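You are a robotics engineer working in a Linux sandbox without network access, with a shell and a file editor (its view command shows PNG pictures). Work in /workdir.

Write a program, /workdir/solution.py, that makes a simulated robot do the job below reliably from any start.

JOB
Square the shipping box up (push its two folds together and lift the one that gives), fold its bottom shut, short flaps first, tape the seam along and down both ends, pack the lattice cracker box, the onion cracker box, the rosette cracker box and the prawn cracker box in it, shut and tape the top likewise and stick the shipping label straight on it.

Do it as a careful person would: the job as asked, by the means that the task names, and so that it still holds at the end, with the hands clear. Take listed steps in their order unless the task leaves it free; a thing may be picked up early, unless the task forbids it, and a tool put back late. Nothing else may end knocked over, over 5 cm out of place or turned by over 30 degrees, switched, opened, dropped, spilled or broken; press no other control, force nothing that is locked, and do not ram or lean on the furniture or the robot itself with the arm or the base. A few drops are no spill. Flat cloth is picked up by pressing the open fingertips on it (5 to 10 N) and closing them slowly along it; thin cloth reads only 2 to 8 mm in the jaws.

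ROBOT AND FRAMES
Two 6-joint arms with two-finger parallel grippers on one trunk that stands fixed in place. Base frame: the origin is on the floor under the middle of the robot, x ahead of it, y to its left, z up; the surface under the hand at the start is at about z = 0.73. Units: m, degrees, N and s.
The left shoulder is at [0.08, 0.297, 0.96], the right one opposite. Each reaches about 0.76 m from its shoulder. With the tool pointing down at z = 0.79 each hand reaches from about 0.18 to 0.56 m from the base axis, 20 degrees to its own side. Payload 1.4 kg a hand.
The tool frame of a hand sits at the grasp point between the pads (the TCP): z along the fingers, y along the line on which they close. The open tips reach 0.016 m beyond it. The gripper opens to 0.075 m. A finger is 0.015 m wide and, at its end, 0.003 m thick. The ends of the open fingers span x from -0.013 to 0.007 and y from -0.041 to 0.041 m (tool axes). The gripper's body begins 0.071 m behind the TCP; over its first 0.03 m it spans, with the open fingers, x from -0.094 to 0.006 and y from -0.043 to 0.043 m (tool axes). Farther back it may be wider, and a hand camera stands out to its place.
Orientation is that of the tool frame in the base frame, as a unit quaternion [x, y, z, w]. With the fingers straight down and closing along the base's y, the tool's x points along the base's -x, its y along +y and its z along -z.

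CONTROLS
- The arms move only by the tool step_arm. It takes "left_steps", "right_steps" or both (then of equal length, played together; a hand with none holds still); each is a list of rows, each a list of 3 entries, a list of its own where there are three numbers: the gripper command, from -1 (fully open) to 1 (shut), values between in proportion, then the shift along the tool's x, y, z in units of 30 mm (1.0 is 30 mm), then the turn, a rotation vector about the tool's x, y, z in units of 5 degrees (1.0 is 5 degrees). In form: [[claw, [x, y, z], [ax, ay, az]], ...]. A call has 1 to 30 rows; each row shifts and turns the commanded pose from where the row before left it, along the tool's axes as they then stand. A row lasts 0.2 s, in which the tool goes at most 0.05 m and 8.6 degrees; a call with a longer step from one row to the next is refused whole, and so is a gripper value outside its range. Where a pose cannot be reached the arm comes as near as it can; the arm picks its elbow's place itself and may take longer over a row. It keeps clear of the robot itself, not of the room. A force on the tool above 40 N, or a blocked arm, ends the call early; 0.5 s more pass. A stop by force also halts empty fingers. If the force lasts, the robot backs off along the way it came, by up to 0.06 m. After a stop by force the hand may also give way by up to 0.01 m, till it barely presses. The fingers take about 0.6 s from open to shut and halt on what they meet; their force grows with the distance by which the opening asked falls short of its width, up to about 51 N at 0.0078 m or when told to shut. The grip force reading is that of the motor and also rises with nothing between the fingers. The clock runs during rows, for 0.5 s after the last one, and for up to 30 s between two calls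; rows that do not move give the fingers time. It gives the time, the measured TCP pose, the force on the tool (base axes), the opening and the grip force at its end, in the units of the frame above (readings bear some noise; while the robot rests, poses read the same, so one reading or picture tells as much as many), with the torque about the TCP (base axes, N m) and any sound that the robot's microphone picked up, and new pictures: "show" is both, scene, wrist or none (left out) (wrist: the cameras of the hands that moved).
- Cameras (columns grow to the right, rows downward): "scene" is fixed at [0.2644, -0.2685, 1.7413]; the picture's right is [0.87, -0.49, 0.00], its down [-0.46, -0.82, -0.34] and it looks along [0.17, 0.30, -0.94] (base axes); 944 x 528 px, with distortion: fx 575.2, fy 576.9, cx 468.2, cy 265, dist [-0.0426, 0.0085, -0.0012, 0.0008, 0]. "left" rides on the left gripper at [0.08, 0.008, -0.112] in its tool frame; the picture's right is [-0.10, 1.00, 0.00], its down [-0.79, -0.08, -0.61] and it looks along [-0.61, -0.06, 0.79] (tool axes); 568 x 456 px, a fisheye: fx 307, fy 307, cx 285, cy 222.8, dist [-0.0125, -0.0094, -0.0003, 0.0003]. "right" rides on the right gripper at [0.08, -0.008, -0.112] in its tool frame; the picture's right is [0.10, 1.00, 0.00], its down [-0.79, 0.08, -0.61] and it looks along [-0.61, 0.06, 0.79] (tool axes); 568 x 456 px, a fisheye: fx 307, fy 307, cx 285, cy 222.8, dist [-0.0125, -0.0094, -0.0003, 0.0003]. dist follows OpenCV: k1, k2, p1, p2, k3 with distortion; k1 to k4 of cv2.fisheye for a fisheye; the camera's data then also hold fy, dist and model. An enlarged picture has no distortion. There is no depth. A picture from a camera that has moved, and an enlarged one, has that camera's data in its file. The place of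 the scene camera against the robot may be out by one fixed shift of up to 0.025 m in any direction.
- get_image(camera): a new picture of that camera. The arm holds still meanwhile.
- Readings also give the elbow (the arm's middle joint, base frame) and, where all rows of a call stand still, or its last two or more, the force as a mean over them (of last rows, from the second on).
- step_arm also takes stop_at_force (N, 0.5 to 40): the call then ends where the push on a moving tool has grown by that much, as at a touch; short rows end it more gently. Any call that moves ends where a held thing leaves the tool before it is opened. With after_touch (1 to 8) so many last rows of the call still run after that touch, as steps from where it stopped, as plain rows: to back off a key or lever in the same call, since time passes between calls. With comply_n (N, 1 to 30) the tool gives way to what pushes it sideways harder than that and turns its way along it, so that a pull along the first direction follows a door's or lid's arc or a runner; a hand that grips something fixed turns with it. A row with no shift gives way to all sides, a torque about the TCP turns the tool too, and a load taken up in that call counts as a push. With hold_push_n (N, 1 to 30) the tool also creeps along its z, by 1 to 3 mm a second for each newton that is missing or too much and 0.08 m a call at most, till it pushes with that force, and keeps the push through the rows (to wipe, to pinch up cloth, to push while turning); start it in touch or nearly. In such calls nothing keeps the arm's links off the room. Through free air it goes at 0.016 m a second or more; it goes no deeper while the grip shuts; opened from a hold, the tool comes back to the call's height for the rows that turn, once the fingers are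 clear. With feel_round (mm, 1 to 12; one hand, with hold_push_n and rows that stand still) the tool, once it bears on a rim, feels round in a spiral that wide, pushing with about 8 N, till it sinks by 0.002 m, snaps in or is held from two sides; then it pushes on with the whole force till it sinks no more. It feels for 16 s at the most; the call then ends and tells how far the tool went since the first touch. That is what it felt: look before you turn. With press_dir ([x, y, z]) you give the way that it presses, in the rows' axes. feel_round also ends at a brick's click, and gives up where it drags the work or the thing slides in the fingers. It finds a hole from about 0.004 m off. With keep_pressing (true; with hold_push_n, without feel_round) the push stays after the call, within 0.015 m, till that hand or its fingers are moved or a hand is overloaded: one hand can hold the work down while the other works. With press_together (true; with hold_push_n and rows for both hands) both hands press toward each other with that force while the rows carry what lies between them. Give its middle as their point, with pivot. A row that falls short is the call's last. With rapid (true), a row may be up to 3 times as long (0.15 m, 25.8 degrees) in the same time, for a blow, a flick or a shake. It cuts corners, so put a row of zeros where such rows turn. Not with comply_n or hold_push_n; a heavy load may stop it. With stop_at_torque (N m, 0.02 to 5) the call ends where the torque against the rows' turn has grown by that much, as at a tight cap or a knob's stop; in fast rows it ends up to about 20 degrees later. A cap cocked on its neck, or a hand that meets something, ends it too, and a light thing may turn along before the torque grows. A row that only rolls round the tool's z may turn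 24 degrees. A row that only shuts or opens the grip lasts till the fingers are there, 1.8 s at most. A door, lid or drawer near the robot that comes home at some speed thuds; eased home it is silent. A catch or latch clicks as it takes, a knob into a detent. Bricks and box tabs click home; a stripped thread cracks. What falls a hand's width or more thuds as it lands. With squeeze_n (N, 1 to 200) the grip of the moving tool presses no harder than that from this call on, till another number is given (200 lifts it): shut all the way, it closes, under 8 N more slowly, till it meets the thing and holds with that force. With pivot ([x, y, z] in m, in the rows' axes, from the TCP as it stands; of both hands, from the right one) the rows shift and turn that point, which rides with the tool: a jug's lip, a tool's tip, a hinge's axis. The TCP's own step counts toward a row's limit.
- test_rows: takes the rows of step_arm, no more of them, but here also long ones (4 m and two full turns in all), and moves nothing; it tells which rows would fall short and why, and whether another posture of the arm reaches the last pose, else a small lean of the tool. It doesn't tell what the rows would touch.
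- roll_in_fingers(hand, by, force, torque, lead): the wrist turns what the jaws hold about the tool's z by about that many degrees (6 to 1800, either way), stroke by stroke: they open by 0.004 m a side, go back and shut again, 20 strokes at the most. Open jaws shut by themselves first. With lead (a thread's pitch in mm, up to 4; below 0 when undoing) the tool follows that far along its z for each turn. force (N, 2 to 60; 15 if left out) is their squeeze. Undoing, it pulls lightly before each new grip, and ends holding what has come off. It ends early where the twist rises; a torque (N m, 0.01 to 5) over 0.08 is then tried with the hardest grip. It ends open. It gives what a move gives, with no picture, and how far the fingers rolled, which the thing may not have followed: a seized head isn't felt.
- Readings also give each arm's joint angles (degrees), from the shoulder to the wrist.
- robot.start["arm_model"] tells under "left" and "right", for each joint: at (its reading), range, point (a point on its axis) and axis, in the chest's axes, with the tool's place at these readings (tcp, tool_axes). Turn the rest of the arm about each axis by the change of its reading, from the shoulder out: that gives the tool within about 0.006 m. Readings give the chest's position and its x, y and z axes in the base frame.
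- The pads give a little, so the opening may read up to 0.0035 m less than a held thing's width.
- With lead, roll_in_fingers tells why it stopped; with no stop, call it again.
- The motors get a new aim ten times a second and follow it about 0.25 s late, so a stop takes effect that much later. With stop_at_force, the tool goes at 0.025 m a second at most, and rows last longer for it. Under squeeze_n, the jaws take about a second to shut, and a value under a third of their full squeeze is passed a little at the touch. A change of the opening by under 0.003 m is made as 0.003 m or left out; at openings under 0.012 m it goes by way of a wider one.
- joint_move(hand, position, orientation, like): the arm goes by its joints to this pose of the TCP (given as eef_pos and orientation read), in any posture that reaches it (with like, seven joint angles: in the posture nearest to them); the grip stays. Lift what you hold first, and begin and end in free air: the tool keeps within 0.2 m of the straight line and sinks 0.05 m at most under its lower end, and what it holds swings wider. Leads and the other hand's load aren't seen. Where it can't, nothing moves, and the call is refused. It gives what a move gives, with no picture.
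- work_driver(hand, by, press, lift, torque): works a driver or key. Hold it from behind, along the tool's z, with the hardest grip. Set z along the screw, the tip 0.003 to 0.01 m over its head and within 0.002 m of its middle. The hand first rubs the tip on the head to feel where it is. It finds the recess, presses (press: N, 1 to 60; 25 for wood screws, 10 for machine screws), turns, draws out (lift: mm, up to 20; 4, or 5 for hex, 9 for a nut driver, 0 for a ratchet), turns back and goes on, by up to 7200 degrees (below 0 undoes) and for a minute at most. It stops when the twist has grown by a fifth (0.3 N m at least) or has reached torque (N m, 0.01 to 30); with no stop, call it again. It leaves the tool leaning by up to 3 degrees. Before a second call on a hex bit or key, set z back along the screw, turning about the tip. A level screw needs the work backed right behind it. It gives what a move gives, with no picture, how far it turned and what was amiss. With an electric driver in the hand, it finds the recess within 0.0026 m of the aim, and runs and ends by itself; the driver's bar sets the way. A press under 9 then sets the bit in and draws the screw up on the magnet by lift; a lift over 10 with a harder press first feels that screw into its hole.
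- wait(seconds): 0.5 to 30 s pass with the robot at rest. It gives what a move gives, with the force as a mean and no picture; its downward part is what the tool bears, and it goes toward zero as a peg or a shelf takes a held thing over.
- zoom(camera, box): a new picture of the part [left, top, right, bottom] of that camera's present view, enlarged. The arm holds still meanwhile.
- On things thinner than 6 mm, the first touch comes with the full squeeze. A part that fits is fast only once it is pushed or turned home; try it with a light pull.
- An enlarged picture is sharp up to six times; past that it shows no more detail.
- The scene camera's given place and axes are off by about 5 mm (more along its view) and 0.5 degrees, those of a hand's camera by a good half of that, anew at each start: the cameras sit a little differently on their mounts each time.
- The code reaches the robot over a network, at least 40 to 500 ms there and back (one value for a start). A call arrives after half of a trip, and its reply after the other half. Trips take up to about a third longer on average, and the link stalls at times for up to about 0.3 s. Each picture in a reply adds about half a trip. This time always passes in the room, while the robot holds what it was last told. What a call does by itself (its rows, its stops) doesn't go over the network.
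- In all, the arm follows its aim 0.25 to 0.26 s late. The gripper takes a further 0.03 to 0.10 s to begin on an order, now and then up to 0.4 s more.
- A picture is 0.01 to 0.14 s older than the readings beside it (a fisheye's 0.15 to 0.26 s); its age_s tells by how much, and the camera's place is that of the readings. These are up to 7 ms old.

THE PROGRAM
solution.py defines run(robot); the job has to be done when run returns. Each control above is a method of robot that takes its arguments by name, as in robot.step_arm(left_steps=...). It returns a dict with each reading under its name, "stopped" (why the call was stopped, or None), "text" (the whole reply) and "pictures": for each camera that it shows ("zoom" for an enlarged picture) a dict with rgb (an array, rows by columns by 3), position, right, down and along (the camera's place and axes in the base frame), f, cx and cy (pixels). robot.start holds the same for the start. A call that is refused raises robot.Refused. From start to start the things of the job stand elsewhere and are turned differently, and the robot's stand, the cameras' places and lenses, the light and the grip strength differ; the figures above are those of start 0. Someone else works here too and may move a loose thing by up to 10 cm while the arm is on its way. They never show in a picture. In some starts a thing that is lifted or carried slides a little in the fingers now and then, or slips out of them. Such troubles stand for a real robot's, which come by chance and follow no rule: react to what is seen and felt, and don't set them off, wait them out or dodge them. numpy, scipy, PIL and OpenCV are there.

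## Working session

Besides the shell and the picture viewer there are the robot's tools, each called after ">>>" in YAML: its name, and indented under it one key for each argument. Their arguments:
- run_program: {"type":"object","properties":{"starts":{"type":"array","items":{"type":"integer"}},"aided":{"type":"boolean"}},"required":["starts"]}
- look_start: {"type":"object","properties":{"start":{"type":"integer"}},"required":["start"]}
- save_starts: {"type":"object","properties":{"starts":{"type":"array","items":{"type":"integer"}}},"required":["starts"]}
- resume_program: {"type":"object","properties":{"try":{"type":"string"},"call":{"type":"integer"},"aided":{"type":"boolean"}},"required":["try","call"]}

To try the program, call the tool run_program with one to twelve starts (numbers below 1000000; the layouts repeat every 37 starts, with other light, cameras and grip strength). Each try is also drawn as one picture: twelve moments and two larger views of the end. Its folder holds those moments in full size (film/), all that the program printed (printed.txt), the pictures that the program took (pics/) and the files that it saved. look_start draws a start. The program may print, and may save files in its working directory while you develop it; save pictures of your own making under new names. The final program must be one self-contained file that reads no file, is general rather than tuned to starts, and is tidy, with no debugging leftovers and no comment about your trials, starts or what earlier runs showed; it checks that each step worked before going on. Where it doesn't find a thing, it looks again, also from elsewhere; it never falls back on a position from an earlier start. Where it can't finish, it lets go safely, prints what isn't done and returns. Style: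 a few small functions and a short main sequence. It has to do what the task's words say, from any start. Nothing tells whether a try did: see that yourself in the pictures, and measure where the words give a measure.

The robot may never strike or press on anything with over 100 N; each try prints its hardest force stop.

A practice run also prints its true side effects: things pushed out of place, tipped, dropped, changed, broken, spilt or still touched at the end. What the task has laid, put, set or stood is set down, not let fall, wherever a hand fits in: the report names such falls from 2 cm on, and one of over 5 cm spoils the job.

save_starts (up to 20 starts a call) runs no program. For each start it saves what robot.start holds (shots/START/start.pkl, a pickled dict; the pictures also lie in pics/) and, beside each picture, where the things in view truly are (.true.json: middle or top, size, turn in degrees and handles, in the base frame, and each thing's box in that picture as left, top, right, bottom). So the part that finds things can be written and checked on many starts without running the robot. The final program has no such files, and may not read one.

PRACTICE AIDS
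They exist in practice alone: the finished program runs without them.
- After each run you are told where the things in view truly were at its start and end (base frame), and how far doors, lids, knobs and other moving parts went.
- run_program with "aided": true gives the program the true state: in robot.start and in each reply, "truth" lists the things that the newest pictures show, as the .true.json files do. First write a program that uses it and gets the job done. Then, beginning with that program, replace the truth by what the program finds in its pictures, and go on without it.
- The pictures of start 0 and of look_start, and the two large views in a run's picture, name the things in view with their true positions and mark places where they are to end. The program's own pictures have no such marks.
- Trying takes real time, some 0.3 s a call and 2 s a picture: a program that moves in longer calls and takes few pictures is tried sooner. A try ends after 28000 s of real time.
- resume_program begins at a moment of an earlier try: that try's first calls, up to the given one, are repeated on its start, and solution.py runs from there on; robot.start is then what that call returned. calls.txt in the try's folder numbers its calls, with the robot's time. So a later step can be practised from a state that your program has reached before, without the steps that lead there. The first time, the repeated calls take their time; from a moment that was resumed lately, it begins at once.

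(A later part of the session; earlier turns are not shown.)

```bash
cd /workdir && cat dev/lib0.py dev/kin.py dev/gun.py
```

```text
import numpy as np, cv2, json, pickle
from scipy.spatial.transform import Rotation as Rot
from PIL import Image
np.set_printoptions(precision=4,suppress=True,linewidth=200)
def unit(v):
    v=np.asarray(v,float); return v/np.linalg.norm(v)
def rot(axis,deg): return Rot.from_rotvec(unit(axis)*np.radians(deg)).as_matrix()
def pose(p,R):
    T=np.eye(4); T[:3,:3]=R; T[:3,3]=p; return T
def frame(z,x):
    z=unit(z); y=unit(np.cross(z,x)); return np.array([np.cross(y,z),y,z]).T
def down(yaw=0,pitch=0):
    return rot([0,0,1],yaw)@rot([0,1,0],-pitch)@np.diag([-1.,1,-1])
def lerp(A,B,s):
    w=Rot.from_matrix(A[:3,:3].T@B[:3,:3]).as_rotvec()
    return pose(A[:3,3]*(1-s)+B[:3,3]*s,A[:3,:3]@Rot.from_rotvec(w*s).as_matrix())
def gap(A,B):
    return np.linalg.norm(A[:3,3]-B[:3,3]),np.degrees(Rot.from_matrix(A[:3,:3].T@B[:3,:3]).magnitude())
def measured(r,h): return pose(r[h+'_eef_pos'],Rot.from_quat(r[h+'_orientation']).as_matrix())
def tr(r,name):
    for t in r.get('truth',[]):
        if t['name']==name: return t
class Bot:
    def __init__(s,robot,resume=None):
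        s.robot=robot; s.r=robot.start; s.hist={}
        if resume:
            H=pickle.load(open(f'/workdir/runs/{resume}/cmds.pkl','rb')); s.hist=H
            t=max(k for k in H if k<=s.r['time']+1e-6); s.cmd,s.grip=H[t]; s.hist={k:v for k,v in H.items() if k<=t}
            s.cmd=dict(s.cmd); s.grip=dict(s.grip)
            s.sc=robot.get_image(camera='scene')['pictures']['scene']; return
        s.sc=robot.get_image(camera='scene')['pictures']['scene']
        s.cmd={h:measured(s.r,h) for h in('left','right')}
        s.grip={h:(-1. if s.r[h+'_grip_width']>0.07 else 1.) for h in('left','right')}
    def T(s,h): return measured(s.r,h)
    def go(s,left=None,right=None,v=0.03,w=6.,gl=None,gr=None,hold=0,**kw):
        paths={h:([p] if isinstance(p,np.ndarray) else list(p)) for h,p in(('left',left),('right',right)) if p is not None}
        for h,g in(('left',gl),('right',gr)):
            if g is not None:
                s.grip[h]=g
                if h not in paths: paths[h]=[s.cmd[h]]*max([1]+[len(p) for p in paths.values()])
        n=len(next(iter(paths.values()))); seq={h:[s.cmd[h]] for h in paths}
        for i in range(n):
            m=1
            for h in paths:
                d,a=gap(seq[h][-1],paths[h][i]); m=max(m,int(np.ceil(d/v-1e-6)),int(np.ceil(a/w-1e-6)))
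            for h in paths:
                A=seq[h][-1]; seq[h]+=[within(h,lerp(A,paths[h][i],(k+1)/m)) for k in range(m)]
        for h in paths: seq[h]+=[seq[h][-1]]*hold
        N=len(seq[h])-1
        for a in range(0,N,30):
            b=min(N,a+30); args={}
            for h in paths:
                rows=[]
                for k in range(a,b):
                    D=np.linalg.inv(seq[h][k])@seq[h][k+1]
                    rows.append([float(s.grip[h]),(D[:3,3]/0.03).tolist(),(np.degrees(Rot.from_matrix(D[:3,:3]).as_rotvec())/5).tolist()])
                args[h+'_steps']=rows
            k2=dict(kw)
            if b<N: k2.pop('show',None)
            s.r=s.robot.step_arm(**args,**k2)
            for h in paths: s.cmd[h]=seq[h][b]
            if s.r['stopped']:
                print('STOPPED',s.r['stopped'])
                for h in paths: s.cmd[h]=s.T(h)
                break
        s.hist[s.r['time']]=(dict(s.cmd),dict(s.grip)); pickle.dump(s.hist,open('cmds.pkl','wb'))
        if 'short' in s.r['text']: print('SHORT',[l for l in s.r['text'].split('\n') if 'short' in l])
        return s.r
    def rep(s,tag=''):
        o=f'{tag} t={s.r["time"]} n={s.robot._n-1}'
        for h in('left','right'):
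            T=s.T(h); e=(T[:3,3]-s.cmd[h][:3,3])*1000; a=np.degrees(Rot.from_matrix(T[:3,:3]@s.cmd[h][:3,:3].T).as_rotvec())
            o+=f'\n   {h[0]} p={T[:3,3].round(3)} e={e.round(1)} a={a.round(1)} F={s.r[h+"_contact_force"]} w={s.r[h+"_grip_width"]} q={np.round(s.r[h+"_joint angles"]).astype(int)[[0,1,3,4,5,6]]}'
        print(o)
import builtins
_log=open('log.txt','w') if __name__!='__main__' or True else None
def print(*a,**k):
    builtins.print(*a,**k,file=_log); _log.flush()
def camR(p): 
    u,_,v=np.linalg.svd(np.array([p['right'],p['down'],p['along']],float).T); return u@v
def project(p,P,R=None,t=None):
    R=camR(p) if R is None else R; t=np.array(p['position']) if t is None else t
    q=(np.atleast_2d(P)-t)@R
    f=p['f']; fy=p.get('fy',f); m=p.get('model')
    if m=='fisheye':
        r=np.hypot(q[:,0],q[:,1])+1e-12; th=np.arctan2(r,q[:,2]); k=p['dist']
        d=th*(1+k[0]*th**2+k[1]*th**4+k[2]*th**6+k[3]*th**8)
        x,y=q[:,0]/r*d,q[:,1]/r*d
    else:
        x,y=q[:,0]/q[:,2],q[:,1]/q[:,2]
        if m=='radial':
            k1,k2,p1,p2,k3=p['dist']; r2=x*x+y*y; s=1+k1*r2+k2*r2**2+k3*r2**3
            x,y=x*s+2*p1*x*y+p2*(r2+2*x*x), y*s+p1*(r2+2*y*y)+2*p2*x*y
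    return np.c_[p['cx']+f*x,p['cy']+fy*y]
def zoomat(b,P,rad,cam='scene'):
    p=b.sc if cam=='scene' else b.robot.get_image(camera=cam)['pictures'][cam]
    H,W=p['rgb'].shape[:2]
    u,v=project(p,P)[0]; k=rad*p['f']/np.linalg.norm(np.array(P)-p['position'])
    hh=min(k,H/2); ww=min(hh*W/H,W/2); u=np.clip(u,ww,W-ww); v=np.clip(v,hh,H-hh)
    r=b.robot.zoom(camera=cam,box=[int(u-ww),int(v-hh),int(u+ww),int(v+hh)])
    return r
LIM=np.array([[-148,148],[-88,118],[2,175],[-88,88],[2,178],[-118,118]],float)
SIDE={'left':1.,'right':-1.}
def fk(h,q,links=False):
    s=SIDE[h]; q=np.asarray(q,float)
    R=rot([0,0,1],-s*q[0]); p=np.array([0.06,0.3*s,0.96])+R@[0.02,0,0]; pts=[p]
    R=R@rot([0,1,0],q[1]); p=p+R@[0,0,0.264]; pts.append(p)
    R=R@rot([0,1,0],q[2]); p=p+R@[-0.06,0,0.245]; pts.append(p)
    R=R@rot([0,1,0],q[3]); p=p+R@[0,0,0.074]; pts.append(p)
    R=R@rot([1,0,0],-s*(q[4]-90))@rot([0,0,1],-s*q[5]); p=p+R@[0.044,0,0.1665]
    return (pose(p,R),pts) if links else pose(p,R)
def ik(h,T):
    s=SIDE[h]; R=T[:3,:3]; W=T[:3,3]-R@[0.044,0,0.1665]-[0.06,0.3*s,0.96]
    az=np.degrees(np.arctan2(W[1],W[0])); A=rot([0,0,1],az); M=A.T@R
    ph=np.arctan2(M[0,2],M[2,2]); ph=ph+2*np.pi*(ph<-np.pi/4)
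    yaw=np.degrees(np.arcsin(np.clip(-M[1,2],-1,1)))
    N=(rot([0,1,0],np.degrees(ph))@rot([1,0,0],yaw)).T@M
    roll=np.degrees(np.arctan2(N[1,0],N[0,0]))
    r=np.hypot(W[0],W[1])-0.02-0.074*np.sin(ph); z=W[2]-0.074*np.cos(ph)
    a,b=0.264,np.hypot(0.06,0.245); c=(r*r+z*z-a*a-b*b)/(2*a*b)
    e=np.arccos(np.clip(c,-1,1)); q2=np.degrees(np.arctan2(r,z)-np.arctan2(b*np.sin(e),a+b*np.cos(e)))
    q3=np.degrees(e+np.arctan2(0.06,0.245))
    q=np.array([-s*az,q2,q3,np.degrees(ph)-q2-q3,90-s*yaw,-s*roll])
    m=min((q-LIM[:,0]).min(),(LIM[:,1]-q).min(),np.degrees(e)-15 if c<1 else -15-100*(c-1))
    return q,m
def joints(r,h): return np.array(r[h+'_joint angles'])[[0,1,3,4,5,6]]
def jpath(h,A,B,n=8):
    qa,qb=ik(h,A)[0],ik(h,B)[0]
    return [fk(h,qa+(qb-qa)*(k+1)/n) for k in range(n-1)]+[B]
def jgo(b,left=None,right=None,**kw):
    a={}
    for h,T in(('left',left),('right',right)):
        if T is not None:
            q,m=ik(h,T)
            if m<0: print('UNREACHABLE',h,q.round(),m)
            a[h]=jpath(h,b.cmd[h],T)
    return b.go(**a,**kw)
def up(T,dz): return pose(T[:3,3]+[0,0,dz],T[:3,:3])
def sh(T,d): return pose(T[:3,3]+d,T[:3,:3])
def tip(p,R,o=(-0.003,0,0.016)): return pose(np.array(p)-R@o,R)
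def boxstate(r):
    o=[]
    for t in r.get('truth',[]):
        if t['name']=='shipping box': o.append(f"box {t['centre']} yaw {t['yaw']} tilt {t['tilt']}")
        elif 'now' in t: o.append(f"{''.join(w[0] for w in t['name'].split()[2:])}={t['now']}")
    return ' '.join(sorted(o))
KP=np.array([80,80,80,10,10,10.])
def jac(h,q):
    T=fk(h,q); J=np.zeros((6,6))
    for i in range(6):
        d=np.zeros(6); d[i]=0.01; U=fk(h,q+d)
        J[:3,i]=(U[:3,3]-T[:3,3])/np.radians(0.01); J[3:,i]=Rot.from_matrix(U[:3,:3]@T[:3,:3].T).as_rotvec()/np.radians(0.01)
    return J
def push(h,T,F,at=None):
    q=ik(h,T)[0]; F=np.array(F,float); M=np.zeros(3) if at is None else np.cross(np.array(at)-T[:3,3],F)
    return fk(h,q+np.degrees(jac(h,q).T@np.r_[F,M]/KP))
def dq(b,h):
    q=joints(b.r,h); d=ik(h,b.cmd[h])[0]-q
    tau=jac(h,q).T@np.r_[b.r[h+'_contact_force'],b.r[h+'_ft_torque']]
    print('   dq',h,d.round(1),'tau',tau.round(2),'kp',(-tau/np.radians(d)).round(0))
def flatframe(r):
    i=tr(r,'shipping box inside'); R=rot([0,0,1],i['yaw'])
    return pose(np.r_[i['top'][:2],0.73]+R@[0.08,0.045,0],R)
def lean(toward,tilt,roll):
    """fingers down, leaning so the tips point toward the heading (deg) by tilt; roll = heading of tool -x"""
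    return rot([np.sin(np.radians(toward)),-np.cos(np.radians(toward)),0],tilt)@down(roll)
def boxframe(r):
    t=tr(r,'shipping box'); return pose([t['centre'][0],t['centre'][1],0.73],rot([0,0,1],t['yaw']))
def boxstate(r):
    o={};s=''
    for t in r.get('truth',[]):
        if t['name']=='shipping box': s=f"box {t['centre']} yaw {t['yaw']} tilt {t['tilt']}"
        elif 'now' in t: o[''.join(w[0] for w in t['name'].split()[2:])]=t['now']
    w=o.get('lw',o.get('rw',180-o.get('bw',np.nan)))
    return f"{s} wall {w} bot(l,r,f,b) {[o.get(k+'bf') for k in 'lrfb']} top {[o.get(k+'tf') for k in 'lrfb']}"
def rep2(b,tag,hs=('left','right')):
    o=f'{tag} t={b.r["time"]}'
    for h in hs:
        T=b.T(h); o+=f' | {h[0]} {T[:3,3].round(3)} e={((T[:3,3]-b.cmd[h][:3,3])*1000).round().astype(int)} F={np.round(b.r[h+"_contact_force"]).astype(int)} w={b.r[h+"_grip_width"]*1000:.0f}'
    print(o+'\n     '+boxstate(b.r))
def sync(b,h,T):
    q=ik(h,T)[0]
    b.r=b.robot.joint_move(hand=h,position=T[:3,3].tolist(),orientation=Rot.from_matrix(T[:3,:3]).as_quat().tolist(),like=[q[0],q[1],0,q[2],q[3],q[4],q[5]]); b.cmd[h]=T

def within(h,T):
    q,m=ik(h,T)
    if m>1: return T
    assert m>-12,('unreachable',h,q.round(),m)
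    print('  clamp',h,q.round(),round(m))
    q[2]=max(q[2],30); return fk(h,np.clip(q,LIM[:,0]+1,LIM[:,1]-1))
def gap2grip(w): return 1-2*w/0.075
ROLLER=np.array([0.229,-0.036,0.0])
def gunframe(r):
    t=tr(r,'red tape gun'); R=rot([0,0,1],t['yaw'])
    return pose(np.r_[t['centre'][:2],0.759]+R@[-0.0934,-0.017,0],R)
def gunat(P,d,beta):
    """gun pose with roller centre at P, travelling along d, handle leading by beta"""
    d=unit(d); Z=np.array([0,0,1.]); c,s=np.cos(np.radians(beta)),np.sin(np.radians(beta))
    g=-Z*c-d*s; n=-d*c+Z*s; R=np.array([g,n,np.cross(g,n)]).T
    return pose(np.array(P)-R@ROLLER,R)
def hd(a): return np.array([np.cos(np.radians(a)),np.sin(np.radians(a)),0])
COM=np.array([0.11,0.005,0.0])
def pushes(h,T,loads):
    q=ik(h,T)[0]; W=np.zeros(6)
    for F,at in loads: W+=np.r_[F,np.cross(np.array(at)-T[:3,3],F)]
    return fk(h,q+np.degrees(jac(h,q).T@W/KP))
def guncmd(G,H,F=(0,0,0)):
    return pushes('right',G@H,[([0,0,5.0],G[:3,:3]@COM+G[:3,3]),(np.array(F,float),G[:3,:3]@ROLLER+G[:3,3])])
def others(r):
    known=('shipping box','cracker','label','leaflet','card')
    return [{k:v for k,v in t.items() if k not in('size','box')} for t in r.get('truth',[]) if not any(k in t['name'] for k in known)]
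def grep(b,H,tag):
    G=b.T('right')@np.linalg.inv(H); t=tr(b.r,'red tape gun')
    print(tag,'t',b.r['time'],'roller',(G[:3,:3]@ROLLER+G[:3,3]).round(3),'g',G[:3,0].round(2),'up',G[:3,2].round(2),'F',b.r['right_contact_force'],'w',b.r['right_grip_width'],t and (t['centre'],t['yaw'],t['tilt']),[o for o in others(b.r) if o['name']!='red tape gun'], b.r.get('sound',''))
```

```bash
cd /workdir && cat dev/steps.py dev/col.py dev/e25.py; cat dev/mk.sh dev/last.sh /tmp/hd.py
```

```text
Z=np.array([0,0,1.])
def fl(r,n):
    t=tr(r,'shipping box '+n+' flap'); return np.array(t['pivot']),unit(t['axis'])
def rep3(b,tag,hs=('left','right')):
    o=f'{tag} t={b.r["time"]}'
    for h in hs:
        T=b.T(h); o+=f' {h[0]}{T[:3,3].round(3)} F{np.round(b.r[h+"_contact_force"]).astype(int)}'
    s=boxstate(b.r).replace('None','-').replace('(l,r,f,b)','')
    import re; print(o,re.sub(r'(?<=\d)\.\d(?=[,\] ])','',s[s.find('yaw'):]),s[4:s.find('yaw')])
def wall(b):
    for n in('left wall','right wall'):
        t=tr(b.r,'shipping box '+n)
        if t: return t['now']
    t=tr(b.r,'shipping box back wall'); return 180-t['now']
def open_box(b):
    F=flatframe(b.robot.start); yaw=tr(b.robot.start,'shipping box inside')['yaw']
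    P=lambda *p: F[:3,:3]@p+F[:3,3]; V=lambda *p: F[:3,:3]@p; u=V(1,0,0)
    RL=lean(yaw,18,yaw+90); RR=lean(yaw+180,14,yaw+90)
    L=tip(P(-0.212,0,0),RL); R=tip(P(0.22,0,0),RR)
    jgo(b,left=up(L,0.06),right=up(R,0.06),gl=1,gr=1)
    b.go(left=up(L,-0.014),right=up(R,-0.014),v=0.015)
    L[:3,3]=b.T('left')[:3,3]; z0=b.T('right')[2,3]; R[2,3]=z0
    pin=lambda f: push('left',L,V(0.9*f,0,-6))
    b.go(left=[pin(0),pin(3)],right=[up(R,0.008),sh(R,V(-0.075,0,0.006))],v=0.012)
    R[:2,3]=b.T('right')[:2,3]; bias=b.T('right')[2,3]-z0-0.006
    print("z0",L[2,3],z0)
    for hover in(0.007,0.005,0.009,0.003,0.006,0.008):
        for k in range(4):
            C=up(R,hover-bias); b.go(left=[pin(0),pin(3)],right=[sh(C,0.016*u),push('right',C,-4*u)],v=0.012)
            e=b.T('right')[2,3]-z0-hover; bias+=e
            if abs(e)<0.001: break
        R[:2,3]=b.T('right')[:2,3]
        S=[(10,0),(12,0.025),(26,0.03),(24,0.07)]
        b.go(left=[pin(f) for f,z in S],right=[push('right',up(R,z+hover),-f*u) for f,z in S],v=0.008)
        d=(R[:3,3]-b.T('right')[:3,3])@u; print('hover',hover,k,'e %.4f'%e,'in %.3f'%d,'wall',wall(b),b.r['right_contact_force'])
        if d>0.025: break
        b.go(left=[pin(12),pin(3)],right=[push('right',up(R,hover),-12*u),up(R,hover)],v=0.015)
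    def arc(a):
        t=np.radians(a); return sh(R,V(0.162*(np.cos(t)-1),0,0.162*np.sin(t)))
    b.go(left=[pin(4)]*2,right=[push('right',arc(a),-4*u) for a in(55,75)],v=0.015); rep3(b,'open')
    b.go(right=[arc(a) for a in(60,45,28)],v=0.02)
    b.go(right=sh(b.cmd['right'],V(0.03,0,0.05)),left=sh(L,V(-0.02,0,0.1)),v=0.015)
    jgo(b,left=pose([0.3,0.25,0.97],down(0,20)),right=pose([0.25,-0.4,0.97],down(0,20)))
    look(b); rep3(b,'rest'); assert wall(b)>12
def margin(h,Ts): return min(ik(h,T)[1] for T in Ts)
def flapframe(p,ex,ez): return pose(p,frame(ez,ex))

def look(b,cam='scene'):
    r=b.robot.get_image(camera=cam); b.r=dict(b.r); b.r['truth']=r.get('truth',[]); return r['pictures'][cam]

def flaps(b,k='bottom'):
    o=''
    for n in('left','right','front','back'):
        t=tr(b.r,f'shipping box {n} {k} flap')
        if t: o+=f" {n[0]}:{t['pivot']}"
    return o
def wrist(T): return T[:3,3]-T[:3,:3]@[0.044,0,0.1665]
def stand_up(b,at=(0.47,-0.04)):
    h='left'; p,u=fl(b.r,'back bottom'); u=unit([u[0],u[1],0]); v=np.cross(Z,u); psi=40; c=np.radians(30)
    HE=pose([0.04,0,-0.062],rot([0,1,0],-psi)); ez=v*np.cos(c)-Z*np.sin(c)
    T=flapframe(p-0.08*v+0.08*ez,-u,ez)@HE; A=sh(T,-0.045*v+0.008*Z); E=flapframe([*at,0.95],[-1,0,0],[0,0,-1])@HE
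    jgo(b,left=up(A,0.08),gl=-0.7); b.go(left=[A,T],v=0.015); rep3(b,'at',[h])
    b.go(left=up(T,0.005),gl=1,hold=5,squeeze_n=6); rep3(b,'pinch',[h]); print(b.r['left_grip_width'])
    U=sh(T,0.12*Z+0.02*v-0.03*u); b.go(left=U,v=0.012); rep3(b,'lift',[h]); print(b.r['left_grip_width'])
    b.go(left=U,hold=3,squeeze_n=200,show='both'); print(b.r['left_grip_width'])
    M=lerp(U,E,0.45); M[2,3]=E[2,3]+0.01
    b.go(left=M,v=0.015,w=4,show='scene'); rep3(b,'up',[h])
    b.go(left=E,v=0.015,w=5,hold=3,show='scene'); rep3(b,'turned',[h]); print(flaps(b))
    b.go(left=up(E,-0.04),v=0.01,show='both'); rep3(b,'down',[h]); print(flaps(b))
def hand_spheres(w=0.0):
    S=[]
    for s in(-1,1):
        y=s*(w/2+0.002)
        S+=[(0.003,y,0.012,.004),(-0.009,y,0.012,.004),(0.002,y,-0.025,.005),(-0.045,y,-0.025,.005),(0,y,-0.055,.007),(-0.07,y,-0.052,.006)]
        S+=[(x,s*0.028,-0.086,.016) for x in(-0.079,-0.044,-0.009)]
    S+=[(-0.044,0,-0.122,.036),(-0.044,0,-0.1665,.04),(0.03,0,-0.122,.012),(0.085,0,-0.118,.022)]
    return np.array(S)
def spheres(h,T,w=0.0):
    q=ik(h,T)[0]; _,(a,e,j4,j5)=fk(h,q,True); S=hand_spheres(w)
    P=[np.c_[S[:,:3]@T[:3,:3].T+T[:3,3],S[:,3]]]
    az=rot([0,0,1],-SIDE[h]*q[0]); out=-(az@rot([0,1,0],q[1]+q[2]+q[3]))[:,0]
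    P.append([[*(j5+0.07*out),.034],[*(j4+0.04*out),.034]]+[[*(a+(e-a)*k),.045] for k in(.3,.65,1)]+[[*(e+(j4-e)*k),.04] for k in(.25,.5,.75,1)])
    return np.vstack(P)
def armgap(A,B): return (np.linalg.norm(A[:,None,:3]-B[None,:,:3],axis=2)-A[:,None,3]-B[None,:,3]).min()
def boxgap(S,F,half):
    d=np.abs((S[:,:3]-F[:3,3])@F[:3,:3])-half
    return (np.linalg.norm(np.maximum(d,0),axis=1)+np.minimum(d.max(1),0)-S[:,3]).min()
def bframe(c,head,z): return pose([c[0],c[1],z],rot([0,0,1],head))
def at(F,*p): return F[:3,:3]@p+F[:3,3]
def flap_tip(B,e,half,ph,r,along,R,o):
    """B: x along the seam; e: inward direction (box axes)"""
    e=np.array(e,float); t=np.radians(ph)
    p=-half*e+r*(np.cos(t)*Z+np.sin(t)*e)+0.002*(np.sin(t)*Z-np.cos(t)*e)+along
    return tip(at(B,*p),B[:3,:3]@R,o)
def short_pose(B,h,ph,r=0.055,fw=None):
    s=SIDE[h]; e=np.array([s,0,0.]); ln=np.interp(ph,[0,70,135],[45,40,14])
    fw=(0 if h=='left' else 20) if fw is None else fw
    z=-Z+np.tan(np.radians(ln))*e+np.tan(np.radians(fw))*np.array([0,1,0])
    return flap_tip(B,e,0.11,ph,r,np.array([0,0.02*fw/20,0]),frame(z,-e),(np.interp(ph,[30,90],[-0.013,0.007]),0,0.016))
def truebox(b,k='bottom',z=None):
    look(b); P={}
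    for n in('left','right','front','back'):
        t=tr(b.r,f'shipping box {n} {k} flap')
        if t: P[n]=(np.array(t['pivot']),unit(t['axis']))
    n='back' if 'back' in P else 'front'; a=P[n][1]*[1,1,0]; a=unit(a*np.sign(a@[1,-1,0]))
    c=(P['front'][0]+P['back'][0])/2 if 'front' in P and 'back' in P else (P['left'][0]+P['right'][0])/2
    return bframe(c,np.degrees(np.arctan2(a[1],a[0])),P[n][0][2]-0.004)
def head(F): return np.degrees(np.arctan2(F[1,0],F[0,0]))
def short_pose(B,h,ph,r=0.055,fw=0,off=0.0,ln=None):
    s=SIDE[h]; e=np.array([s,0,0.]); ln=np.interp(ph,[0,90,140],[45,45,28]) if ln is None else ln
    R=rot([1,0,0],fw)@frame(-Z+np.tan(np.radians(ln))*e,-e)
    return flap_tip(B,e,0.11,ph,r,np.array([0,off,0]),R,(np.interp(ph,[30,90],[-0.013,0.007]),0,0.016))
def anchor_pose(B,h,side=-1,psi=40,along=0.06):
    s=SIDE[h]; e=np.array([s,0,0.]); R=frame(-Z+np.tan(np.radians(psi))*e,-e)
    return pose(at(B,-s*along,side*0.082,0.064),B[:3,:3]@R)
def hinge(b,n,k='bottom'):
    t=tr(b.r,f'shipping box {n} {k} flap'); a=unit(np.array(t['axis'])*[1,1,0]); return np.array(t['pivot']),a*np.sign(a@[1,-1,0])
def nearframe(b):
    look(b); p,a=hinge(b,'front'); return bframe(p+0.082*np.cross(Z,a),np.degrees(np.arctan2(a[1],a[0])),0.908)
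def squeeze_short(b,B,F=4.5,show=(),w=0.06,top=140):
    def S(ph,f,r=None):
        o={}
        for h in('left','right'):
            e=SIDE[h]*B[:3,0]; t=np.radians(ph)
            T=short_pose(B,h,ph,np.interp(ph,[0,60,140],[0.066,0.062,0.055]))
            o[h]=push(h,T,f*(np.cos(t)*e-np.sin(t)*Z))
        return o
    def out(P,d,z): return {h:sh(T,-d*SIDE[h]*B[:3,0]+z*Z) for h,T in P.items()}
    g=gap2grip(w); jgo(b,**out(S(0,0),0.05,0.05),gl=g,gr=g); b.go(**out(S(0,0),0.03,0))
    for ph,f in((0,0),(5,F),(20,F),(35,F),(50,F),(70,F),(90,F),(115,F),(top,F)):
        b.go(**S(ph,f),v=0.01,**({'show':'scene'} if ph in show else {})); rep3(b,ph)
    P=[S(110,0),S(80,0),S(50,0),out(S(30,0),0.04,0.03)]
    b.go(**{h:[p[h] for p in P] for h in P[0]},v=0.015,show='scene'); rep3(b,'back')
def square(b,B,over=137):
    A=anchor_pose(B,'left')
    def wp(th,z):
        t=np.radians(th); return tip(at(B,0.112+0.125*np.cos(t),-0.08+0.125*np.sin(t),z-0.025),B[:3,:3]@rot([0,0,1],-8)@frame([-np.tan(np.radians(60)),0,-1],[1,0,0]),(-0.013,0,0.016))
    W=sh(wp(50,0.025),0.05*B[:3,0]); jgo(b,left=up(A,0.025),right=sh(W,0.06*Z),gr=1)
    b.go(right=[W]+[wp(th,0.025) for th in(60,90,110,125,over)],v=0.015,show='scene'); rep3(b,'over')
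    b.go(right=[wp(th,0.025) for th in(115,95,70)],v=0.015); rep3(b,'back')
    b.go(right=[wp(th,0.025) for th in(80,93)],v=0.01); rep3(b,'sq')
    b.go(left=up(A,-0.005),right=wp(93,0),v=0.01); rep3(b,'down')
    b.go(gl=-0.5,hold=2); b.go(left=sh(A,0.07*Z-0.06*B[:3,0]),right=sh(b.cmd['right'],0.05*B[:3,0]))
def midframe(b,k='bottom',z=0.908):
    look(b); l,r=hinge(b,'left',k)[0],hinge(b,'right',k)[0]; d=r-l
    return bframe((l+r)/2,np.degrees(np.arctan2(d[1],d[0])),z)
def lag(b,h,cap=12.):
    """joint offset between command and arm, limited to that of a push of cap newtons"""
    q=joints(b.r,h); d=ik(h,b.cmd[h])[0]-ik(h,b.T(h))[0]
    e=np.linalg.norm(b.cmd[h][:3,3]-b.T(h)[:3,3]); return d*min(1,cap/300/max(e,1e-6))
def off(h,T,d): return fk(h,ik(h,T)[0]+d)
def track(b,cap=12.,**kw):
    a={h:off(h,kw.pop(h),lag(b,h,cap)) for h in('left','right') if h in kw}
    return b.go(**a,**kw)
def err(b,P): return ' '.join(f'{h[0]}{((b.T(h)[:3,3]-T[:3,3])*1000).round().astype(int)}' for h,T in P.items())
def square(b,B,over=137):
    A=anchor_pose(B,'left'); U=up(A,0.025)
    def wp(th,z):
        t=np.radians(th); return tip(at(B,0.112+0.125*np.cos(t),-0.08+0.125*np.sin(t),z-0.025),B[:3,:3]@rot([0,0,1],-8)@frame([-np.tan(np.radians(60)),0,-1],[1,0,0]),(-0.013,0,0.016))
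    W=sh(wp(50,0.025),0.05*B[:3,0]); jgo(b,left=U,right=sh(W,0.02*Z),gr=1)
    b.go(right=[W]+[wp(th,0.025) for th in(60,90,110)],v=0.015)
    for th in(125,over): track(b,left=U,right=wp(th,0.025),v=0.015); rep3(b,th)
    b.go(left=[U]*3,right=[wp(th,0.025) for th in(115,95,70)],v=0.015); rep3(b,'back')
    b.go(right=wp(85,0.025),v=0.01); track(b,left=U,right=wp(91,0.025)); rep3(b,'sq')
    b.go(left=up(b.cmd['left'],-0.03),right=up(b.cmd['right'],-0.025),v=0.01); rep3(b,'down')
    b.go(right=sh(b.cmd['right'],0.05*B[:3,0])); b.go(gl=-0.7,hold=2); b.go(left=sh(b.T('left'),0.07*Z-0.06*B[:3,0]))
def squeeze_short(b,B,show=(),w=0.06,top=140):
    S=lambda ph: {h:short_pose(B,h,ph,np.interp(ph,[0,60,140],[0.064,0.062,0.055]),fw=np.interp(ph,[0,90],[10,0])) for h in('left','right')}
    def out(P,d,z): return {h:sh(T,-d*SIDE[h]*B[:3,0]+z*Z) for h,T in P.items()}
    g=gap2grip(w); jgo(b,**out(S(0),0.04,0.01),gl=g,gr=g); b.go(**out(S(0),0.015,0))
    for ph in(0,12,24,36,50,65,80,100,120,top):
        track(b,**S(ph),v=0.01,**({'show':'scene'} if ph in show else {})); rep3(b,f'{ph} {err(b,S(ph))}')
    P=[S(110),S(80),S(50),out(S(30),0.04,0.02)]
    b.go(**{h:[p[h] for p in P] for h in P[0]},v=0.015,show='scene'); rep3(b,'back')
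def two_pose(B,h,ph,side=-1):
    return short_pose(B,h,ph,np.interp(ph,[0,60,140],[0.060,0.064,0.055]),off=side*np.interp(ph,[45,80],[0.022,0]),fw=np.interp(ph,[45,90],[12,4]),ln=np.interp(ph,[0,60,100,140],[28,38,38,28]))
def fold_short(b,B,h,A,show=(),top=140):
    o='left' if h=='right' else 'right'; e=SIDE[h]*B[:3,0]
    S=lambda ph: two_pose(B,h,ph)
    jgo(b,**{h:sh(S(0),-0.09*e),'g'+h[0]:gap2grip(0.062)}); b.go(**{h:sh(S(0),-0.02*e)},v=0.015)
    for ph in(0,10,20,32,45,60,75,90,115,top):
        P={h:S(ph),o:A}; track(b,**P,v=0.01,**({'show':'scene'} if ph in show else {})); rep3(b,f'{ph} {err(b,P)}')
    b.go(**{h:[S(110),S(80),S(50),sh(S(30),-0.05*e+0.01*Z)],o:[A]*4},v=0.015,show='scene'); rep3(b,'back')
def far_pose(B,ph,r=0.06,along=-0.07,yaw=15,pit=50):
    return flap_tip(B,[0,-1,0],0.082,ph,r,np.array([along,0,0.004]),down(yaw,pit),(0.005,0,0.016))
def near_pose(B,ph,along=-0.02):
    ln=np.interp(ph,[0,60],[22,42])
    return flap_tip(B,[0,1,0],0.082,ph,np.interp(ph,[0,50],[0.055,0.06]),np.array([along,0,0.004]),down(90,ln),(np.interp(ph,[30,90],[-0.013,0.007]),0,0.016))
def hold_pose(B,z=0.0,along=-0.07,pit=45):
    return tip(at(B,along,0,0.008+z),B[:3,:3]@down(0,pit),(0.007,0,0.016))
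def run(robot):
    b=Bot(robot,'043_start25'); B=nearframe(b); a,c=B[:3,0],B[:3,1]
    A=anchor_pose(B,'right',along=0.07); b.go(right=[sh(A,0.05*Z+0.04*a),A],gr=-0.6,v=0.02); track(b,right=A); b.go(gr=1,hold=2); print(b.r['right_grip_width'])
    b.go(gl=-0.6,hold=2); b.go(left=sh(b.cmd['left'],0.055*Z-0.05*a)); b.go(left=sh(two_pose(B,'left',0),-0.07*a+0.04*Z)); rep3(b,'swap')
    B=nearframe(b); A=b.T('right'); fold_short(b,B,'left',A,show=(45,),top=150)
    B=nearframe(b); a,c=B[:3,0],B[:3,1]
    b.go(left=[sh(far_pose(B,-25),-0.07*a+0.01*Z),far_pose(B,-25)],gl=1,v=0.02)
    for ph in(0,15,30,45,60,75,90,100):
        P=dict(left=far_pose(B,ph),right=A); track(b,**P,v=0.01,**({'show':'scene'} if ph in(45,100) else {})); rep3(b,f'far {ph} {err(b,P)}')
    b.go(left=[far_pose(B,ph) for ph in(70,40,10)],right=[A]*3,v=0.02); rep3(b,'farback')
    B=nearframe(b); a,c=B[:3,0],B[:3,1]
    K=tip(at(B,-0.04,0.086,-0.02),B[:3,:3]@down(5,55),(0,0,0.016))
    b.go(left=[sh(K,0.02*c+0.05*Z),sh(K,0.012*c)],gr=-0.6,v=0.02); track(b,left=K)
    b.go(right=[sh(A,0.055*Z+0.04*a),sh(near_pose(B,0),-0.05*c+0.05*Z),sh(near_pose(B,0),-0.025*c)],gr=-0.9)
    for ph in(0,15,30,45,60,75,90,100):
        P=dict(right=near_pose(B,ph),left=K); track(b,**P,v=0.01,**({'show':'scene'} if ph in(45,100) else {})); rep3(b,f'near {ph} {err(b,P)}')
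    b.go(right=[near_pose(B,70),near_pose(B,40),sh(near_pose(B,20),-0.03*c+0.03*Z)],left=[K,sh(K,0.02*c),sh(K,0.03*c+0.08*Z)],v=0.02)
    jgo(b,right=pose([0.25,-0.35,1.0],down(0,20))); B=nearframe(b); rep3(b,'roof')
    b.go(left=hold_pose(B,0.08),gl=-0.9)
    for z in(0.05,0.03,0.012,0,-0.01):
        P=dict(left=hold_pose(B,z)); track(b,**P,v=0.01); rep3(b,f'hold {z} {err(b,P)}',['left'])
    look(b)
#!/bin/bash
# usage: mk.sh lib exp
cd /workdir; cat "$@" > solution.py; python3 -c "import ast;ast.parse(open('solution.py').read())"
#!/bin/bash
# last.sh [n pics] [cols] [width] [pattern]: log + montage of the latest run
cd /workdir; d=$(ls -d runs/* | tail -1); echo $d; cut -c1-${W:-200} $d/log.txt | tail -${L:-70}; grep -i -A6 "traceback" $d/printed.txt | head -20
python3 dev/mont.py pics/a.png ${2:-3} ${3:-520} $(ls $d/pics/*${4:-}.png | tail -${1:-3})
import os; os.chdir('/tmp')
exec(''.join(open('/workdir/dev/'+f).read()+'\n' for f in('lib0.py','kin.py','gun.py','steps.py','col.py')))
print=builtins.print
def mg(h,T): return round(ik(h,T)[1])
```

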